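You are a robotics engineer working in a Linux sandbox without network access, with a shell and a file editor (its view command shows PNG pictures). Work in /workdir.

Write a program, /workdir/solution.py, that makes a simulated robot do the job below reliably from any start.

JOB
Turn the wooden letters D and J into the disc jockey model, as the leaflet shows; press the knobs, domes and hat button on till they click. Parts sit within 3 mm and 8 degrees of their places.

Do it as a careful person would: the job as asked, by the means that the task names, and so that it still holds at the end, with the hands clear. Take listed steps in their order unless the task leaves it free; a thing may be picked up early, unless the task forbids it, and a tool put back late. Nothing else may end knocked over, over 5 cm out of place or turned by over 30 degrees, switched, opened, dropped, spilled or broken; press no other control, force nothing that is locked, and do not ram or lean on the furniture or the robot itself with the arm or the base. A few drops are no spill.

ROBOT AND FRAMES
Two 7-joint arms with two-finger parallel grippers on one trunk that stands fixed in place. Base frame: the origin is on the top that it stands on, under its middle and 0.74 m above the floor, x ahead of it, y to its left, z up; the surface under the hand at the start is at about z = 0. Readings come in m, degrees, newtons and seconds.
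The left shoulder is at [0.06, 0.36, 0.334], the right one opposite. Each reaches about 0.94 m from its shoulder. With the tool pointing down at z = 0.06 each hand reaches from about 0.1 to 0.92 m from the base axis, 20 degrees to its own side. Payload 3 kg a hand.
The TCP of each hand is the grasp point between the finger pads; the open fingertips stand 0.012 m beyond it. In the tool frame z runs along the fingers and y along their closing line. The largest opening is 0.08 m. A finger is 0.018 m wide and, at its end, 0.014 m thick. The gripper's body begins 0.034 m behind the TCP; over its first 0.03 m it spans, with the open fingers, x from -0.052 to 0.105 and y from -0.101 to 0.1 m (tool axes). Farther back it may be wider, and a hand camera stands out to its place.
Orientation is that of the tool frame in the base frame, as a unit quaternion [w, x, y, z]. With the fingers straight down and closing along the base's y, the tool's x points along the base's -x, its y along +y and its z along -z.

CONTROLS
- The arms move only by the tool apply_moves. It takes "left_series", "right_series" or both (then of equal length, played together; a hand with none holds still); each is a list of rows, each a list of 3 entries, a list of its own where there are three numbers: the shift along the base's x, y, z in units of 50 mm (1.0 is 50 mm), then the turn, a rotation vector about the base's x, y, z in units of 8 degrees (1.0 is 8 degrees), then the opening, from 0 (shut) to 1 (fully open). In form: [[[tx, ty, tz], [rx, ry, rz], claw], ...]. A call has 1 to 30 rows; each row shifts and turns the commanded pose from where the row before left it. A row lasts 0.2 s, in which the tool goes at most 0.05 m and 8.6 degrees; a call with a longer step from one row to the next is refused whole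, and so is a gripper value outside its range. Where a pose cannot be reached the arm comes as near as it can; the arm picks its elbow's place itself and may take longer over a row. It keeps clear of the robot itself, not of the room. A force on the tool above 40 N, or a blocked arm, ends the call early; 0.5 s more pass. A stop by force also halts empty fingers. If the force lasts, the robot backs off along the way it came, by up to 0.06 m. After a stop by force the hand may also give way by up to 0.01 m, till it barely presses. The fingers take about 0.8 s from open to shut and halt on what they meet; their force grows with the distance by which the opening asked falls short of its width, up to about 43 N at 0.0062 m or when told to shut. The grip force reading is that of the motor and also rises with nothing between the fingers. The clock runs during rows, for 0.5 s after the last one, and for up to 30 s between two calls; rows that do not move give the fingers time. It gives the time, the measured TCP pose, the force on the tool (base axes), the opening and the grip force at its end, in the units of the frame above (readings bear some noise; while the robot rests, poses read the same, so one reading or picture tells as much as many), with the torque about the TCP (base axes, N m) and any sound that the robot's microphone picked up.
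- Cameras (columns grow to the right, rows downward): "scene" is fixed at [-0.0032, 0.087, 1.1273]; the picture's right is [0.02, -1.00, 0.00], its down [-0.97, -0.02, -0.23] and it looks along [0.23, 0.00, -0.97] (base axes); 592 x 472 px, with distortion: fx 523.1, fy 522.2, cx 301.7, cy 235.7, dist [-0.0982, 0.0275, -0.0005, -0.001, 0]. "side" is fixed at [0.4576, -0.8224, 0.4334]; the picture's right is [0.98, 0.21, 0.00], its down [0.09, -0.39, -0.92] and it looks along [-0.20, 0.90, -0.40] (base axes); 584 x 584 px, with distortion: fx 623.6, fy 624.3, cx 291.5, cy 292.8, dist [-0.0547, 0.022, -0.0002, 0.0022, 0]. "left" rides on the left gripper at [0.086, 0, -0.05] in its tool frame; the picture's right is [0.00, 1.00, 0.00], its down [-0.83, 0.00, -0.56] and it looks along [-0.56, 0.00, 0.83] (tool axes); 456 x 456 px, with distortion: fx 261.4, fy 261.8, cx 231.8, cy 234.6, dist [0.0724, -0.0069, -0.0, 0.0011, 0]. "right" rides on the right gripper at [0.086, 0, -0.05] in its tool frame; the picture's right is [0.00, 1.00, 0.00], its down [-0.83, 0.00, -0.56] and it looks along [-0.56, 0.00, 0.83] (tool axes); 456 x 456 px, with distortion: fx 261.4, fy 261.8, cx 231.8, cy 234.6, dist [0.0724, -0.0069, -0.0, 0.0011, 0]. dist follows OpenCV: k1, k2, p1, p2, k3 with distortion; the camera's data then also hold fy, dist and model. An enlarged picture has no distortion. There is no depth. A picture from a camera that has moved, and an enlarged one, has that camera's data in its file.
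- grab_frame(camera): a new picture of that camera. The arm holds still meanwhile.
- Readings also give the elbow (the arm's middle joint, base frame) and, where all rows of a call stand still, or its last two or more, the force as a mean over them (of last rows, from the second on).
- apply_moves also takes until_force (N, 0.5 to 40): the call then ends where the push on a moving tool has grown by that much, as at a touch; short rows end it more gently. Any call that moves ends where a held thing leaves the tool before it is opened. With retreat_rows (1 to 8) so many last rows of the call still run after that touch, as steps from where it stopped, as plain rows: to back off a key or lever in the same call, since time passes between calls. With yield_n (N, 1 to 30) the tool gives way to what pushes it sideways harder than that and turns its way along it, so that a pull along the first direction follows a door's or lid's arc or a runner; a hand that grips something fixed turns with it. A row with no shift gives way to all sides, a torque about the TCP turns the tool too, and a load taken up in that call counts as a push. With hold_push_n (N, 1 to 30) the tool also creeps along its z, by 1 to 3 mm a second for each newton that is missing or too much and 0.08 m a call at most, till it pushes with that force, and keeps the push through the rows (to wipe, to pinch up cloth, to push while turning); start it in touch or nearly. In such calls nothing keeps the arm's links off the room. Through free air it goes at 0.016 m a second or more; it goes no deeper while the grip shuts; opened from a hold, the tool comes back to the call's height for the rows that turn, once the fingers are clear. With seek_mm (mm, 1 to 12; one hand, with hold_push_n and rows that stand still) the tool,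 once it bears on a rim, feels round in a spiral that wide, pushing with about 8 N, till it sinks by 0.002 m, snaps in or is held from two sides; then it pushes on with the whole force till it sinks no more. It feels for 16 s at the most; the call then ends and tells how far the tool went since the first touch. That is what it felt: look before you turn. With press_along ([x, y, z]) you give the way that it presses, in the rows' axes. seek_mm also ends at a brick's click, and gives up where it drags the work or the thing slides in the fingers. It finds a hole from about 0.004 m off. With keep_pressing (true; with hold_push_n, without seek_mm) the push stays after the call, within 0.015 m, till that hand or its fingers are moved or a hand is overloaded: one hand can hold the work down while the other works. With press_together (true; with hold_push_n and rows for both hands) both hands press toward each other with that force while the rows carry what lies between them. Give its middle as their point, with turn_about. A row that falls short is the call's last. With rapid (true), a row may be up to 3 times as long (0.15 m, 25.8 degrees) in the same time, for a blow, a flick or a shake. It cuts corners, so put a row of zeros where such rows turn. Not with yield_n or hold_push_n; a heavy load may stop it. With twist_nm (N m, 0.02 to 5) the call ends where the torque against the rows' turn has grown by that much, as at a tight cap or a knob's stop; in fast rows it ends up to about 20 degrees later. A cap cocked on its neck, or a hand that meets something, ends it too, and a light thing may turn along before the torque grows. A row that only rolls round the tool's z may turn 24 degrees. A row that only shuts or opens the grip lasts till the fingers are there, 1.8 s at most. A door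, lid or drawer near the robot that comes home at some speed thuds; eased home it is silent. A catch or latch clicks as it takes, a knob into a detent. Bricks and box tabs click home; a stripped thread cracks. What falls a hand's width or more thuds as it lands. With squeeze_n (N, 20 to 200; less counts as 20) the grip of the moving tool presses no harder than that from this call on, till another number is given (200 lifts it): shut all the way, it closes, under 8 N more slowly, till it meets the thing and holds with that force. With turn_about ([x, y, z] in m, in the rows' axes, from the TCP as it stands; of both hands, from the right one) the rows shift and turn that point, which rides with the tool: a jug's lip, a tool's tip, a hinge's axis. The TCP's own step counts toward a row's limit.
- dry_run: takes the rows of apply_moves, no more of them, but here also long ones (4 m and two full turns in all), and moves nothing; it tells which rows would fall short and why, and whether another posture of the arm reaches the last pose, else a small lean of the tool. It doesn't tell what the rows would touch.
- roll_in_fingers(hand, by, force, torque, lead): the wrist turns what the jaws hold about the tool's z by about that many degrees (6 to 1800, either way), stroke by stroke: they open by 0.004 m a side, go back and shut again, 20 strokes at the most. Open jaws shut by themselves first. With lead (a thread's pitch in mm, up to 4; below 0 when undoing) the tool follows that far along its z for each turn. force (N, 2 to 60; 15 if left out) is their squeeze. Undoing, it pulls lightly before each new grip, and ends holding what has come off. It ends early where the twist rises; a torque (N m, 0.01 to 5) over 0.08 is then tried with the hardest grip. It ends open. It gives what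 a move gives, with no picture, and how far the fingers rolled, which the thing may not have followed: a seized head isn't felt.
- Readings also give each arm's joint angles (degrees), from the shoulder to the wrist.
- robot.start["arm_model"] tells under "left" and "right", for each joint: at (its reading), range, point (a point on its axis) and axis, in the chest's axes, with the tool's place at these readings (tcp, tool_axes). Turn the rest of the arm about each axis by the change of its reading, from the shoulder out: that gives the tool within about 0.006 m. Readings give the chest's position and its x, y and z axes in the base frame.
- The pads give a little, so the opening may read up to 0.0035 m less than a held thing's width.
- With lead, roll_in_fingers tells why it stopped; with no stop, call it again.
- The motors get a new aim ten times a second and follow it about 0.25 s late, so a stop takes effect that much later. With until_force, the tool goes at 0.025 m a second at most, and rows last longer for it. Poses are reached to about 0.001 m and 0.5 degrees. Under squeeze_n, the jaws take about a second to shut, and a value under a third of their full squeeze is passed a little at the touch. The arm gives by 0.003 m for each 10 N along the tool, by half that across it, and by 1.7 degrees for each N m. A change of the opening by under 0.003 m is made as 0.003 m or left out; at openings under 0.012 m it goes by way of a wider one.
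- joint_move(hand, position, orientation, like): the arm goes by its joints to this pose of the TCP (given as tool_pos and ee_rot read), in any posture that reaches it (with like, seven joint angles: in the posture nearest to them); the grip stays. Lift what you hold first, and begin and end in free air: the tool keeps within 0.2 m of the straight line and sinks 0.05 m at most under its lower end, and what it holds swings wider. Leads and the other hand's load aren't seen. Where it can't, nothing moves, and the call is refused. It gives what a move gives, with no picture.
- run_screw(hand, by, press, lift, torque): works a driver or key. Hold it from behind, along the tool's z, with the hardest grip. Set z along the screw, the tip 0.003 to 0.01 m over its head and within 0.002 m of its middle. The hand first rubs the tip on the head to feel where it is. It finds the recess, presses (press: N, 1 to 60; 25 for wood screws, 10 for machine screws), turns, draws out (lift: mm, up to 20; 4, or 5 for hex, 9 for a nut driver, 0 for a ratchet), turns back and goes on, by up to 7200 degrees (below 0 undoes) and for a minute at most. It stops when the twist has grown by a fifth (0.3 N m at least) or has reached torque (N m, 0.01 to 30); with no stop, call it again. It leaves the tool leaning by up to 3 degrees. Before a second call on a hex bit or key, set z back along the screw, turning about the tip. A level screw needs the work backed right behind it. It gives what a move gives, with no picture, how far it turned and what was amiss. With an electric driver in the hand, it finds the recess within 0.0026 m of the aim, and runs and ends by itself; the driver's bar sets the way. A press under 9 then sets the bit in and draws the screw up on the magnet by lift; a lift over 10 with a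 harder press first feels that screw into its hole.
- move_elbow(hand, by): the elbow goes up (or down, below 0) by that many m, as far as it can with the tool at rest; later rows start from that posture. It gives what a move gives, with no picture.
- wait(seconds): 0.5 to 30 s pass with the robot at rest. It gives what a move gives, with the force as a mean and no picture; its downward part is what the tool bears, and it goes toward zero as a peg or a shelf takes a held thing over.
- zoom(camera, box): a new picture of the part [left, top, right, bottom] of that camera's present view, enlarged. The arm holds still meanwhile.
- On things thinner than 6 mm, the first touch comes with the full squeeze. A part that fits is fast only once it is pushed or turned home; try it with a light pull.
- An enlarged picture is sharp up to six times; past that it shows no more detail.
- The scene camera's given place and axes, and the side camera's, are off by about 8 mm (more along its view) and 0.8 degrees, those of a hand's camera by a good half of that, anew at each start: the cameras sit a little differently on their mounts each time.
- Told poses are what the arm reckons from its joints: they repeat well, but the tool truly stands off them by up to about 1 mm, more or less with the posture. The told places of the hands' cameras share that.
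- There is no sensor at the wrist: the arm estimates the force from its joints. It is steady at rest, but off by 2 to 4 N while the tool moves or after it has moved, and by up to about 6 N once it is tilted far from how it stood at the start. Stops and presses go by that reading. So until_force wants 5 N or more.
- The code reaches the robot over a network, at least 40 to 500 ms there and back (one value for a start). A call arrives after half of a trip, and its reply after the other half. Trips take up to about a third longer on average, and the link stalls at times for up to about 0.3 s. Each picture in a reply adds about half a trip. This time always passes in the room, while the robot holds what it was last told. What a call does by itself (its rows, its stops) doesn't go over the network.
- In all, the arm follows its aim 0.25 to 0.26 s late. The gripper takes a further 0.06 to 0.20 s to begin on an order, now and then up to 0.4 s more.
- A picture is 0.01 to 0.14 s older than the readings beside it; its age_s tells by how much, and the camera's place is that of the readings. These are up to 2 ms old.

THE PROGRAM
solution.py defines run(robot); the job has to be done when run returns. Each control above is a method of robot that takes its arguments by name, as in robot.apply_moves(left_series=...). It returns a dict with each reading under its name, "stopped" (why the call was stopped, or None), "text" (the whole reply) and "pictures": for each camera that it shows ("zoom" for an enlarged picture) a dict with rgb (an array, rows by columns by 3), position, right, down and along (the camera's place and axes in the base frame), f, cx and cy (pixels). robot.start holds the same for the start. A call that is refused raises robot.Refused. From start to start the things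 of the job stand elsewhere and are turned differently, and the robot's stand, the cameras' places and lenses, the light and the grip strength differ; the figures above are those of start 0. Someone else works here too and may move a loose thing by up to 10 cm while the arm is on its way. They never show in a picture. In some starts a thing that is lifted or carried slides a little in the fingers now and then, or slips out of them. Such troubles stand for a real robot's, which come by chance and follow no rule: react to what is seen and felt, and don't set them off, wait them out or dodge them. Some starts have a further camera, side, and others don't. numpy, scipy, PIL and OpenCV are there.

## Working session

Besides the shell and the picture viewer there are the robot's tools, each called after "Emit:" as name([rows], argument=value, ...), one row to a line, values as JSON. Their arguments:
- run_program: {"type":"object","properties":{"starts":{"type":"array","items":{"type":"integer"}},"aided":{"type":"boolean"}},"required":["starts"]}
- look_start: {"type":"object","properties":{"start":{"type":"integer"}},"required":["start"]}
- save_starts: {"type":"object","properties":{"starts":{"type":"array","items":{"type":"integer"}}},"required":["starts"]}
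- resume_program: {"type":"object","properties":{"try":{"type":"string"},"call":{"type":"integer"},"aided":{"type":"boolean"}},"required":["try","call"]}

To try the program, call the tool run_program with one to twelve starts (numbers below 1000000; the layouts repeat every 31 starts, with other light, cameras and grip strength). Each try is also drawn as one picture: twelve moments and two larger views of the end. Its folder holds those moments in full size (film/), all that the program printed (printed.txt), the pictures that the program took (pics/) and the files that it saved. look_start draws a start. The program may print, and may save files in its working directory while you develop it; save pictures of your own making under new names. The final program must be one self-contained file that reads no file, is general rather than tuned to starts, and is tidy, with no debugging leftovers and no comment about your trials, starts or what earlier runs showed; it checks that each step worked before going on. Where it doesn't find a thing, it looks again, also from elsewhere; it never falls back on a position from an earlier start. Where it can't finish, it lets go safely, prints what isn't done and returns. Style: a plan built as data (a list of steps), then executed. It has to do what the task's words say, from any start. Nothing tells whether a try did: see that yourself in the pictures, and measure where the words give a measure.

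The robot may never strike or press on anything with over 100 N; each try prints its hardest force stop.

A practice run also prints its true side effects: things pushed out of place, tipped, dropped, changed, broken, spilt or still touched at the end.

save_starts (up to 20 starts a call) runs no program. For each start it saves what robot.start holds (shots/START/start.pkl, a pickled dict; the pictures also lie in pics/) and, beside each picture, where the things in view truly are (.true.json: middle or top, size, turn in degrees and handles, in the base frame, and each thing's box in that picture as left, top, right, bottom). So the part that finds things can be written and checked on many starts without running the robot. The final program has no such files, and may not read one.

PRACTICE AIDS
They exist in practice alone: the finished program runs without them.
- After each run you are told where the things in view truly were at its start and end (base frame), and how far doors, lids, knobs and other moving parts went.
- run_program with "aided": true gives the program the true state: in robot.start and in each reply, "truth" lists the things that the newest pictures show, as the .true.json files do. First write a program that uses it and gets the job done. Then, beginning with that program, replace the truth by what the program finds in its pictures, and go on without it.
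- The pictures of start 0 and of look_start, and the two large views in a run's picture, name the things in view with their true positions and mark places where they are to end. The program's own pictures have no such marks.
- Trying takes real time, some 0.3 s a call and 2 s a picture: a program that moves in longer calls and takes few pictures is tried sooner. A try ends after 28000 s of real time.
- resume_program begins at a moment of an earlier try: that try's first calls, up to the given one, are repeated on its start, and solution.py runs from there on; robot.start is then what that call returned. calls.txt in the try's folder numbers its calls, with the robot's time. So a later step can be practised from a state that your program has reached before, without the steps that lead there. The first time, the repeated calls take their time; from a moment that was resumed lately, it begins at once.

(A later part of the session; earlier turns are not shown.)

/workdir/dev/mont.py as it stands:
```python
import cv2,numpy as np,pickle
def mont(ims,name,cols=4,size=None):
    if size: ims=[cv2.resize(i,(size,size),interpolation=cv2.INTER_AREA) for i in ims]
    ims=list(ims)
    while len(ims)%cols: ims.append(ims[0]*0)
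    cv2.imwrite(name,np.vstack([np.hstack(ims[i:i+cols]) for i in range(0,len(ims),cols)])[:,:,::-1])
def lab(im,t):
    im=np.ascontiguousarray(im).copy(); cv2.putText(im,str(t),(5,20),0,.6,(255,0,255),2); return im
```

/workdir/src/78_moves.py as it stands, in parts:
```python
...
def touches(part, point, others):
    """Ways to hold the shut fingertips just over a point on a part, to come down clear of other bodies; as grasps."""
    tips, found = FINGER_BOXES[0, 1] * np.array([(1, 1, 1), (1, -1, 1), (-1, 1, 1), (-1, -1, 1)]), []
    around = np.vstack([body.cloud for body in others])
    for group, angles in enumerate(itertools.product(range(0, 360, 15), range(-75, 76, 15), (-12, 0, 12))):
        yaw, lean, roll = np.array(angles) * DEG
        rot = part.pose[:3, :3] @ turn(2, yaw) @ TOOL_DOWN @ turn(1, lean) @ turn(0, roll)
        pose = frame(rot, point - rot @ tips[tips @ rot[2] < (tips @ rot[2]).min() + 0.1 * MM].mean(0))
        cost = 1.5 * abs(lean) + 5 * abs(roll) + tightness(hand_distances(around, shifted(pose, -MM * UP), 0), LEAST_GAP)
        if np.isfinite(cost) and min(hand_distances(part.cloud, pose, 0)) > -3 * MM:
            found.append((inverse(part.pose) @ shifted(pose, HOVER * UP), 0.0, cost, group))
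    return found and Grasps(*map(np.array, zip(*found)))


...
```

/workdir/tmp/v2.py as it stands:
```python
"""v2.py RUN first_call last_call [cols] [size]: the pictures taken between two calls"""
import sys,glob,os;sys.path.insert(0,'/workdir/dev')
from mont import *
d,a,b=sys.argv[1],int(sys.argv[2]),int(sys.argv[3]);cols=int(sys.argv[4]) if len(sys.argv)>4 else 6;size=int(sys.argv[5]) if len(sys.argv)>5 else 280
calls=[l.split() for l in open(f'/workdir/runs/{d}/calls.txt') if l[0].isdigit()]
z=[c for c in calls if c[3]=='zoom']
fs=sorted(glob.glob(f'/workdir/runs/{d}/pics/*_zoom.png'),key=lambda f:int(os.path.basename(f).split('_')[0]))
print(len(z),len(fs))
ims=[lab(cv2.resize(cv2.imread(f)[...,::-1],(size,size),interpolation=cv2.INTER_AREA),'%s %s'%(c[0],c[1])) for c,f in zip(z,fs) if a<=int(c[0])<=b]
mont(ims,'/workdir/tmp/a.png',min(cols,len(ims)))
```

```bash
cd /workdir; sed -i 's/range(0, 360, 15), range(-75, 76, 15), (-12, 0, 12)/range(0, 360, 15), range(-45, 46, 15), (-12, 0, 12)/' src/78_moves.py; grep -H TROUBLE runs/037_start*/log.txt | sed 's/runs.037_start//; s/.log.txt//' | cut -c1-150; awk '/== hat button 0/{f=1} /== left speaker/{f=0} f' runs/037_start50/log.txt | cut -c1-170 | grep -v "verify\|   watch" | head -90
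```

```text
50:[ 668|1314| 142|401] TROUBLE shirt Setback('a part has slipped out of the right hand') 
50:[1514|2978| 413|789] TROUBLE hat button Setback('the part does not go home') 
50:[1590|3164| 421|835] TROUBLE hat button Setback('the part does not go home') 
50:[1654|3321| 429|868] TROUBLE hat button Setback('the part does not go home') 
50:[1761|3518| 508|918] TROUBLE hat button Setback('there is no way to take the part') 
52:[ 450| 915| 108|243] TROUBLE right record Setback('a part has slipped out of the left hand') 
52:[1152|2573| 370|624] TROUBLE headphones NoWay('the part lies otherwise than planned for') 
53:[ 550|1114| 131|328] TROUBLE front knob Setback('the part is not where it was') 
53:[1045|2213| 265|615] TROUBLE hat button Setback('the left hand met something') 
55:[ 409| 894| 123|227] TROUBLE right record NoWay('the left arm finds no way there') 
55:[ 450| 949| 143|237] TROUBLE right record NoWay('the left arm finds no way there') 
56:[ 694|1468| 230|375] TROUBLE rear knob Setback('the part is not where it was') 
58:[ 386| 867| 115|207] TROUBLE desk top Setback('the part does not go home') 
58:[1144|2487| 328|698] TROUBLE left speaker Setback('the model is not where it was') 
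58:[1209|2594| 340|729] TROUBLE left speaker Setback('the model is not where it was') 
66:[ 736|1634| 204|408] TROUBLE reaching arm NoWay('the right arm finds no way there') 
76:[ 992|1941| 233|577] TROUBLE headphones Setback('the part is not where it was') 
76:[1177|2391| 323|664] TROUBLE hat button NoWay('it is not clear how the part sits in the fingers') 
76:[1227|2466| 328|686] TROUBLE hat button NoWay('the left arm finds no way there') 
76:[1395|2730| 344|770] TROUBLE left speaker Setback('the part does not go home') 
[1178|2356| 262|656] == hat button 0
[1178|2474| 304|656] nudge BUTTON(454,-307,6.2)y-121^178 right cost 1.42 w -8 lean 15 [-20. -12.   0.]
[1224|2503| 304|667]    nudged [-19.3  -11.64   1.28] mm [ 0.1 -0.1 -0.2] deg [2.3 1.7 0.3] []
[1228|2505| 304|669] == hat button 1
[1228|2505| 304|669] review [ 0.434 -0.318  0.   ]
[1237|2519| 306|675]    examine BUTTON(438,-315,6.0)y100^180 views 3 share 0.99 colour 0.91 rival 0.91
[1252|2535| 308|682]    examine BUTTON(438,-315,7.4)y-102 views 5 share 0.87 colour 0.89 rival 0.99
[1264|2546| 310|688]    examine BUTTON(437,-315,7.4)y52 views 7 share 0.86 colour 0.86 rival 1.00
[1273|2556| 313|692]    examine BUTTON(437,-315,6.2)y108^180 views 9 share 0.90 colour 0.82 rival 0.98
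[1273|2637| 353|692] nudge BUTTON(437,-315,6.2)y108^180 right cost 1.51 w 72 lean 0 [-22.  -6.   0.]
[1316|2666| 353|701]    nudged [-22.98  -6.14  -0.91] mm [-0.1  0.   0.3] deg [ 2.  -0.6  2.5] []
[1319|2668| 353|703] == hat button 2
[1319|2668| 353|703] review [ 0.415 -0.32   0.   ]
[1331|2684| 355|710]    examine BUTTON(418,-320,6.0)y-136^179 views 3 share 0.96 colour 0.83 rival 0.92
[1339|2692| 357|714]    examine BUTTON(418,-320,6.1)y133^179 views 5 share 0.90 colour 0.82 rival 0.96
[1355|2706| 359|719]    examine BUTTON(418,-320,6.1)y134^179 views 7 share 0.87 colour 0.82 rival 0.96
[1363|2715| 362|723]    examine BUTTON(418,-320,6.1)y-57^179 views 9 share 0.87 colour 0.80 rival 0.97
[1363|2767| 401|723] nudge BUTTON(418,-320,6.1)y-57^179 right cost 1.07 w -8 lean 30 [23.  0.  0.]
[1407|2797| 401|732]    nudged [22.99  0.78  0.14] mm [-0.  0. -0.] deg [-1.7  1.4 -1.3] []
[1411|2800| 401|734] == hat button 3
[1411|2800| 401|734] review [ 0.441 -0.321  0.   ]
[1425|2814| 403|741]    examine BUTTON(437,-320,6.0)y50^175 views 2 share 1.00 colour 0.99 rival 0.85
[1438|2827| 404|748]    examine BUTTON(437,-320,6.0)y48^179 views 4 share 0.92 colour 0.82 rival 0.98
[1448|2838| 407|753]    examine BUTTON(437,-320,6.2)y-135^179 views 6 share 0.90 colour 0.83 rival 0.96
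[1461|2852| 410|760]    examine BUTTON(437,-320,7.6)y-135 views 8 share 0.84 colour 0.86 rival 0.99
[1461|2854| 412|760] take BUTTON(437,-320,7.6)y-135 right cost 1.87 w 15 lean 0 0 
[1477|2868| 412|769]    miss [-0.51  0.32  0.27] mm [ 0.  -0.   0.2] deg width 14.1 force 41 [-1.4 -1.2  1.2]
[1481|2874| 412|772]    load [-1.    0.05  1.05] mm [-0.9  5.1 -0. ] deg firm 0.79 slid 0.90 got 0.90 of 54
[1489|2888| 412|777]    load [-0.13 -0.04  0.14] mm [ 0.1  0.1 -0. ] deg firm 0.89 slid 0.89 got 0.89 of 53
[1491|2890| 413|779]    load [-0.22  0.    0.21] mm [-0.  -0.1  0. ] deg firm 0.90 slid 0.90 got 0.90 of 54
[1493|2894| 413|781]    load [-0.11 -0.02  0.14] mm [ 0.   0.1 -0. ] deg firm 0.90 slid 0.88 got 0.90 of 55
[1496|2901| 413|783]    push 9 True [1.06 0.86 7.58] mm [ 0.2 -0.2  0.2] deg [0.1 0.3 1. ] []
[1502|2928| 413|784]    wiggle [-0.5  -0.    2.81] [1.  0.7 7. ]
[1505|2938| 413|786]    push 9 True [0.1  0.4  7.38] mm [0. 0. 0.] deg [0.  0.2 0.9] []
[1511|2965| 413|787]    wiggle [1.1  0.1  2.71] [ 1.  -0.7  7.2]
[1514|2978| 413|789]    push 18 True [1.1  0.8  7.18] mm [ 0.2 -0.3  0. ] deg [ 1.1 -0.6  2.6] []
[1514|2978| 413|789] TROUBLE hat button Setback('the part does not go home') 
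[1514|2978| 413|789] == hat button 4
[1518|2990| 413|793] review [ 0.329 -0.171  0.   ]
[1527|3004| 415|799]    model [ 0.41 -0.93  0.11] mm [-0.1 -0.   0.2] deg share 0.82 of 6669
[1555|3052| 421|815]    refused joint_move it found no way there; nothing moved
[1555|3053| 421|815]    refused joint_move it found no way there; nothing moved
[1559|3057| 421|817]    dry every row is in reach 1.2341423725293492 [ 0.57 -0.6   0.2  -2.75 -0.01  1.96 -0.43]
[1565|3065| 421|823]    load [ 0.38 -0.02  0.89] mm [ 0.   0.3 -0. ] deg firm 0.92 slid 0.92 got 0.92 of 55
[1567|3068| 421|825]    load [ 0.31 -0.03  0.92] mm [ 0.   0.3 -0. ] deg firm 0.93 slid 0.92 got 0.93 of 56
[1569|3071| 421|827]    load [ 0.29 -0.02  0.93] mm [ 0.   0.3 -0. ] deg firm 0.93 slid 0.92 got 0.93 of 57
[1572|3079| 421|829]    push 9 True [1.18 0.89 7.51] mm [-0.1 -0.3  0.2] deg [-1.8  0.3  1.5] []
[1578|3110| 421|830]    wiggle [-0.6  -0.5   2.91] [ 0.2 -0.5  8.6]
[1581|3122| 421|832]    push 9 True [ 0.7  -0.1   7.61] mm [0. 0. 0.] deg [-0.4 -0.7  0.7] []
[1587|3152| 421|833]    wiggle [0.2  0.4  2.81] [ 0.3 -1.7  7.5]
[1590|3164| 421|835]    push 18 True [ 1.2  -0.3   7.31] mm [ 0.3 -0.6 -0. ] deg [0.3 0.5 1.9] []
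[1590|3164| 421|835] TROUBLE hat button Setback('the part does not go home') 
[1590|3164| 421|835] == hat button 5
[1594|3172| 421|839] review [ 0.327 -0.171  0.   ]
[1607|3192| 423|846]    model [ 0.46 -0.64  0.15] mm [-0.1 -0.   0.6] deg share 0.83 of 6561
[1618|3212| 426|849]    refused joint_move it found no way there; nothing moved
[1618|3212| 426|849]    refused joint_move it found no way there; nothing moved
[1618|3213| 426|849]    refused joint_move it found no way there; nothing moved
[1629|3229| 428|856]    load [ 0.12 -0.05  1.01] mm [ 0.1  0.2 -0. ] deg firm 0.90 slid 0.89 got 0.90 of 56
[1631|3232| 428|858]    load [ 0.44 -0.06  0.84] mm [ 0.2  0.4 -0. ] deg firm 0.91 slid 0.91 got 0.91 of 56
[1633|3235| 428|860]    load [ 0.31 -0.02  0.91] mm [ 0.2  0.3 -0. ] deg firm 0.91 slid 0.90 got 0.91 of 55
[1636|3241| 429|862]    push 9 True [0.87 0.3  7.05] mm [-0.1 -0.  -0.1] deg [-0.2  0.3  0.4] []
[1642|3269| 429|863]    wiggle [ 0.4  -0.1   2.61] [-1.6  0.9  8. ]
[1645|3280| 429|865]    push 9 True [0.5  0.7  7.15] mm [0. 0. 0.] deg [-0.8 -0.2  0.5] []
[1651|3308| 429|866]    wiggle [ 0.3  -0.1   2.51] [-0.5  1.   6.8]
[1654|3321| 429|868]    push 18 True [0.6  0.   6.85] mm [ 0.2 -0.2 -0. ] deg [-0.8  1.7  1.1] []
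[1654|3321| 429|868] TROUBLE hat button Setback('the part does not go home') 
[1654|3321| 429|868] == hat button 6
[1658|3329| 429|872] review [ 0.328 -0.171  0.   ]
[1671|3349| 430|879]    model [ 0.   -1.28  0.07] mm [-0.  -0.   0.3] deg share 0.83 of 6519
[1701|3395| 436|893]    load [ 0.19 -0.06  0.97] mm [ 0.2 -0.  -0. ] deg firm 0.91 slid 0.90 got 0.91 of 56
[1708|3404| 436|895]    push 5 True [-0.32  0.08  0.75] mm [ 0.1 -0.1 -0.1] deg [0.4 0.4 4.4] []
[1713|3408| 436|898] == hat button 7
[1713|3408| 436|898] review [0.24 0.08 0.  ]
[1730|3422| 437|906]    examine BUTTON(240,78,12.4)y-160^177 views 3 share 0.95 colour 0.91 rival 0.95
[1740|3430| 438|910]    examine BUTTON(240,78,12.4)y110^180 views 5 share 0.91 colour 0.86 rival 0.92
[1748|3438| 440|914]    examine BUTTON(240,78,12.3)y-136^179 views 7 share 0.90 colour 0.85 rival 0.95
[1761|3449| 442|918]    examine BUTTON(240,78,12.3)y-136^179 views 9 share 0.89 colour 0.85 rival 0.99
[1761|3518| 508|918] TROUBLE hat button Setback('there is no way to take the part') 
[1761|3518| 508|918] == hat button 10
[1761|3518| 508|918] review [0.158 0.047 0.   ]
[1802|3585| 548|924] nudge BUTTON(240,78,12.3)y-136^179 left cost -0.03 w -8 lean 15 [-38.   0.   0.]
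[1846|3613| 549|933]    nudged [-37.41  -0.22   1.54] mm [-0.  -0.2 -0.1] deg [-0.1 -1.  -0.8] []
[1849|3616| 549|935] == hat button 11
[1849|3616| 549|935] review [0.202 0.079 0.   ]
[1858|3625| 550|941]    examine BUTTON(207,78,12.1)y50^178 views 3 share 0.93 colour 0.88 rival 0.96
[1866|3633| 552|946]    examine BUTTON(207,78,12.2)y-100^179 views 5 share 0.89 colour 0.86 rival 0.98
[1875|3641| 553|950]    examine BUTTON(207,78,12.2)y160^179 views 7 share 0.90 colour 0.86 rival 0.96
[1889|3654| 556|955]    examine BUTTON(207,78,12.2)y-143^179 views 9 share 0.88 colour 0.86 rival 0.99
[1889|3714| 615|955] take BUTTON(207,78,12.2)y-143^179 left cost 10.04 w 15 lean 30 45 aside
```

```bash
cd /workdir; awk '/== hat button 11/{f=1} /== left speaker/{f=0} f' runs/037_start50/log.txt | cut -c1-170 | grep -v "   watch" | tail -32; grep -H "take BUTTON\|nudge BUTTON" runs/03[0-7]_start*/log.txt | grep -v 036_start45 | sed 's/.log.txt:\[.*\] / /' | cut -c6-90 | awk '{k=$1; if(!(k in s)){s[k]=1; print}}' | head -70
```

```text
[1933|3741| 616|962]    dry every row is in reach 1.8441861669080903 [ 0.27 -0.78 -1.57 -2.73  2.18  3.49  2.81]
[1941|3749| 616|968]    miss [ 0.   -0.79  0.28] mm [ 0.2 -0.3 -0.1] deg width 13.7 force 42 [-1.4 -0.3  3.5]
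[1945|3755| 616|971]    load [-0.41 -0.02  0.6 ] mm [ 0.3  0.8 -0.2] deg firm 0.99 slid 0.81 got 0.99 of 48
[1946|3758| 616|972]    refused joint_move it found no way there; nothing moved
[1946|3758| 616|972]    refused joint_move it found no way there; nothing moved
[1946|3758| 616|972]    refused joint_move it found no way there; nothing moved
[1946|3759| 617|972]    refused joint_move it found no way there; nothing moved
[1946|3759| 617|972]    refused joint_move it found no way there; nothing moved
[1946|3759| 617|972]    refused joint_move it found no way there; nothing moved
[1949|3761| 617|973]    worked loose left [ 0.21 -0.81 -1.37 -2.68  2.33  3.63  2.79] [ 0.47 -0.54 -1.42 -2.58  2.43  3.19  2.97]
[1949|3762| 617|973]    refused joint_move it found no way there; nothing moved
[1949|3762| 617|973]    refused joint_move it found no way there; nothing moved
[1949|3762| 617|973]    refused joint_move it found no way there; nothing moved
[1949|3763| 617|973]    refused joint_move it found no way there; nothing moved
[1949|3763| 617|973]    refused joint_move it found no way there; nothing moved
[1949|3764| 617|973]    refused joint_move it found no way there; nothing moved
[1952|3766| 617|974]    worked loose left [ 0.47 -0.54 -1.42 -2.58  2.43  3.19  2.97] [ 0.09 -0.33 -0.96 -2.72  2.42  2.94  2.38]
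[1952|3767| 617|974]    refused joint_move it found no way there; nothing moved
[1964|3781| 617|982]    load [-0.13  0.05  0.2 ] mm [ 0.  -0.6 -0. ] deg firm 0.99 slid 0.99 got 0.99 of 34
[1971|3789| 617|984]    push 5 True [-0.43  0.1   0.75] mm [ 0.  -0.2  0. ] deg [-0.9  0.7 -0.8] []
[1976|3792| 617|987] == hat button 12
[1976|3792| 617|987] review [0.22 0.1  0.  ]
[1984|3801| 619|993]    examine BUTTON(224,99,13.8)y-121^85 views 3 share 0.84 colour 0.93 rival 0.92
[1996|3810| 620|997]    examine BUTTON(223,100,13.7)y-120^88 views 5 share 0.89 colour 0.93 rival 0.88
[1996|3812| 622|997] take BUTTON(223,100,13.7)y-120^88 right cost 1.90 w 15 lean 15 75 
[2020|3829| 622|1009]    miss [-0.72  0.06 -0.11] mm [ 0.1 -0.2  0.2] deg width 13.7 force 42 [-0.6 -0.7  2.6]
[2024|3834| 623|1012]    load [-0.69  0.04  0.67] mm [-0.  -1.1  0.1] deg firm 0.95 slid 0.95 got 0.95 of 62
[2032|3844| 623|1017]    load [-0.65 -0.05  0.71] mm [ 0.  -1.  -0.2] deg firm 0.86 slid 0.84 got 0.86 of 62
[2034|3847| 623|1019]    load [-0.67 -0.01  0.69] mm [ 0.  -1.  -0.2] deg firm 0.92 slid 0.84 got 0.92 of 64
[2036|3850| 623|1021]    load [-0.84 -0.03  0.81] mm [ 0.1 -1.2 -0.3] deg firm 0.88 slid 0.74 got 0.88 of 62
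[2039|3860| 624|1023]    push 9 True [-0.3  -0.22  0.76] mm [ 0.   0.4 -0.2] deg [-1.1  0.8  0.5] ['heard: snap']
[2044|3867| 624|1027]    verify hat button [ 0.83  0.23 -0.21] mm [ 2.4 -4.3 -0.6] deg views 1 share 0.75 of 43 colour 1.00 rival 0.00
030_start31 take BUTTON(279,-16,7.3)y163^87 left cost 7.90 w 15 lean 15/15
030_start32 take BUTTON(388,-361,13.0)y7 right cost 1.01 w 15 lean 15/15
030_start37 take BUTTON(583,-247,6.6)y-144 right cost 0.99 w 15 lean 15/15
030_start42 take BUTTON(118,-198,7.1)y-69^6 left cost 1.12 w 15 lean 15/15
030_start47 take BUTTON(105,-46,7.6)y62^89 left cost 2.98 w 15 lean 45/45
030_start57 take BUTTON(456,-400,6.7)y-141 right cost 0.58 w 15 lean 0/0
033_start36 take BUTTON(247,-84,12.7)y-146^3 right cost 0.98 w 15 lean 0 0 
033_start43 take BUTTON(162,-16,6.4)y66 right cost 1.19 w 15 lean 0 0 
033_start48 take BUTTON(578,-33,6.2)y-153 left cost 1.23 w 15 lean 15 15 
033_start51 take BUTTON(258,-336,7.6)y171^89 left cost 8.86 w 15 lean 45 45 aside
033_start59 take BUTTON(262,-282,12.1)y125^5 left cost 1.15 w 15 lean 0 0 
033_start62 take BUTTON(263,-66,7.0)y-174^89 left cost 5.56 w 15 lean 15 15 aside
033_start70 take BUTTON(333,57,9.8)y-10^29 right cost 0.80 w 15 lean 14 15 
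036_start101 take BUTTON(333,58,9.8)y25^29 right cost 1.02 w 15 lean 14 15 
036_start105 take BUTTON(162,-16,6.3)y-121^8 left cost 1.05 w 15 lean 8 0 
036_start106 take BUTTON(356,-119,12.7)y32 right cost 0.86 w 15 lean 0 0 
036_start33 take BUTTON(198,-110,12.5)y29 left cost 0.69 w 15 lean 0 0 
036_start34 take BUTTON(456,-96,6.6)y148 right cost 0.57 w 15 lean 0 0 
036_start35 take BUTTON(458,-153,6.6)y-0 right cost 0.71 w 15 lean 0 0 
036_start40 take BUTTON(510,-421,6.3)y28 right cost 0.70 w 15 lean 0 0 
036_start41 take BUTTON(553,-286,6.5)y-121 right cost 0.74 w 15 lean 0 0 
036_start46 take BUTTON(376,66,13.0)y-152 right cost 0.77 w 15 lean 0 0 
037_start49 take BUTTON(483,-217,12.8)y-57 right cost 1.11 w 15 lean 15 15 
037_start50 nudge BUTTON(454,-307,6.2)y-121^178 right cost 1.42 w -8 lean 15 [-20. -1
037_start52 take BUTTON(182,-13,7.1)y127 left cost 1.21 w 15 lean 15 15 
037_start53 take BUTTON(474,-276,6.5)y-154^3 left cost 1.24 w 15 lean 0 0 
037_start54 take BUTTON(300,-91,12.8)y-31 right cost 1.16 w 15 lean 15 15 
037_start55 take BUTTON(484,-260,6.9)y58^4 right cost 0.81 w 15 lean 0 0 
037_start56 take BUTTON(415,-48,12.9)y119 right cost 0.86 w 15 lean 0 0 
037_start58 take BUTTON(405,-323,13.1)y179 left cost 1.43 w 15 lean 15 15 
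037_start60 take BUTTON(484,-309,13.0)y29 right cost 1.09 w 15 lean 0 0 
037_start61 take BUTTON(431,45,11.3)y-145 left cost 0.84 w 15 lean 0 0 
037_start66 take BUTTON(459,-153,7.3)y-121 right cost 0.85 w 15 lean 0 0 
037_start76 take BUTTON(194,-27,7.3)y133^89 left cost 3.61 w 15 lean 0 90 
```

```bash
cd /workdir; python tmp/v2.py 037_start50 668 700 5 330
```

```text
366 366
```

View /workdir/tmp/a.png

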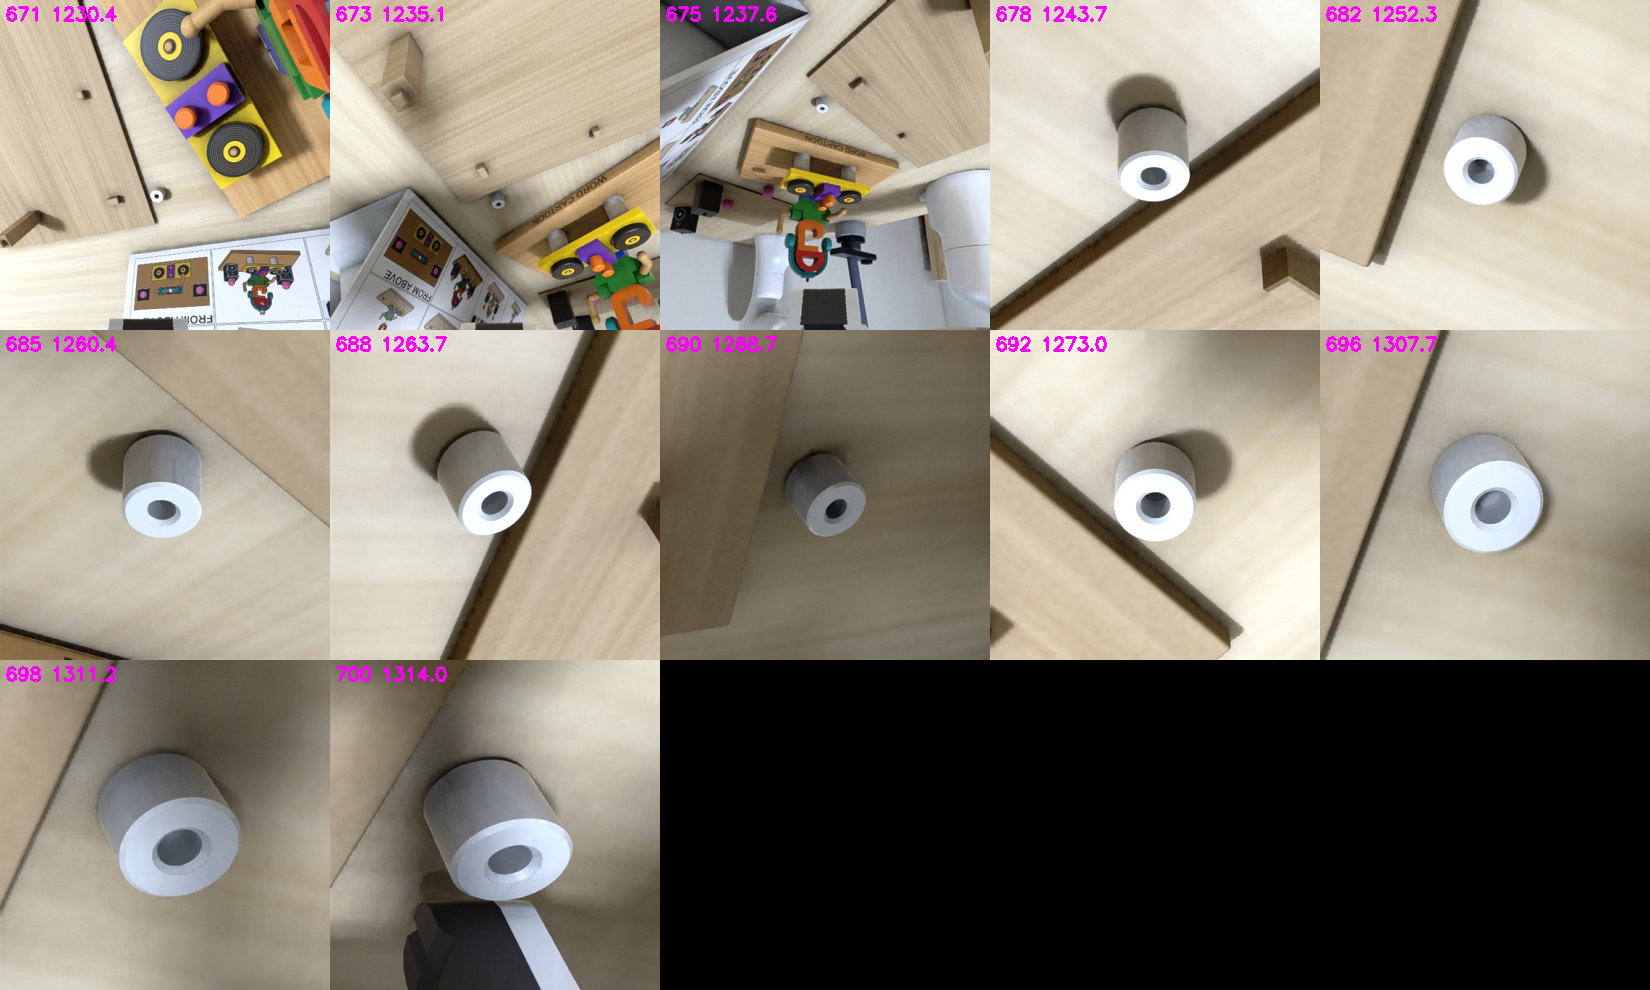

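```bash
cd /workdir; ls; wc -l src/*.py
```

```text
dev
pics
runs
shots
solution.py
src
start0
tmp
   115 src/10_geometry.py
    50 src/15_colours.py
   168 src/20_shapes.py
   200 src/25_kit.py
   125 src/30_arm.py
   185 src/35_space.py
   211 src/40_edges.py
    90 src/45_fit.py
    89 src/55_room.py
    85 src/57_hull.py
   162 src/58_search.py
   322 src/60_hand.py
   253 src/65_reach.py
   429 src/70_cell.py
    42 src/75_plan.py
   300 src/78_moves.py
   251 src/80_work.py
   130 src/90_run.py
  3207 total
```

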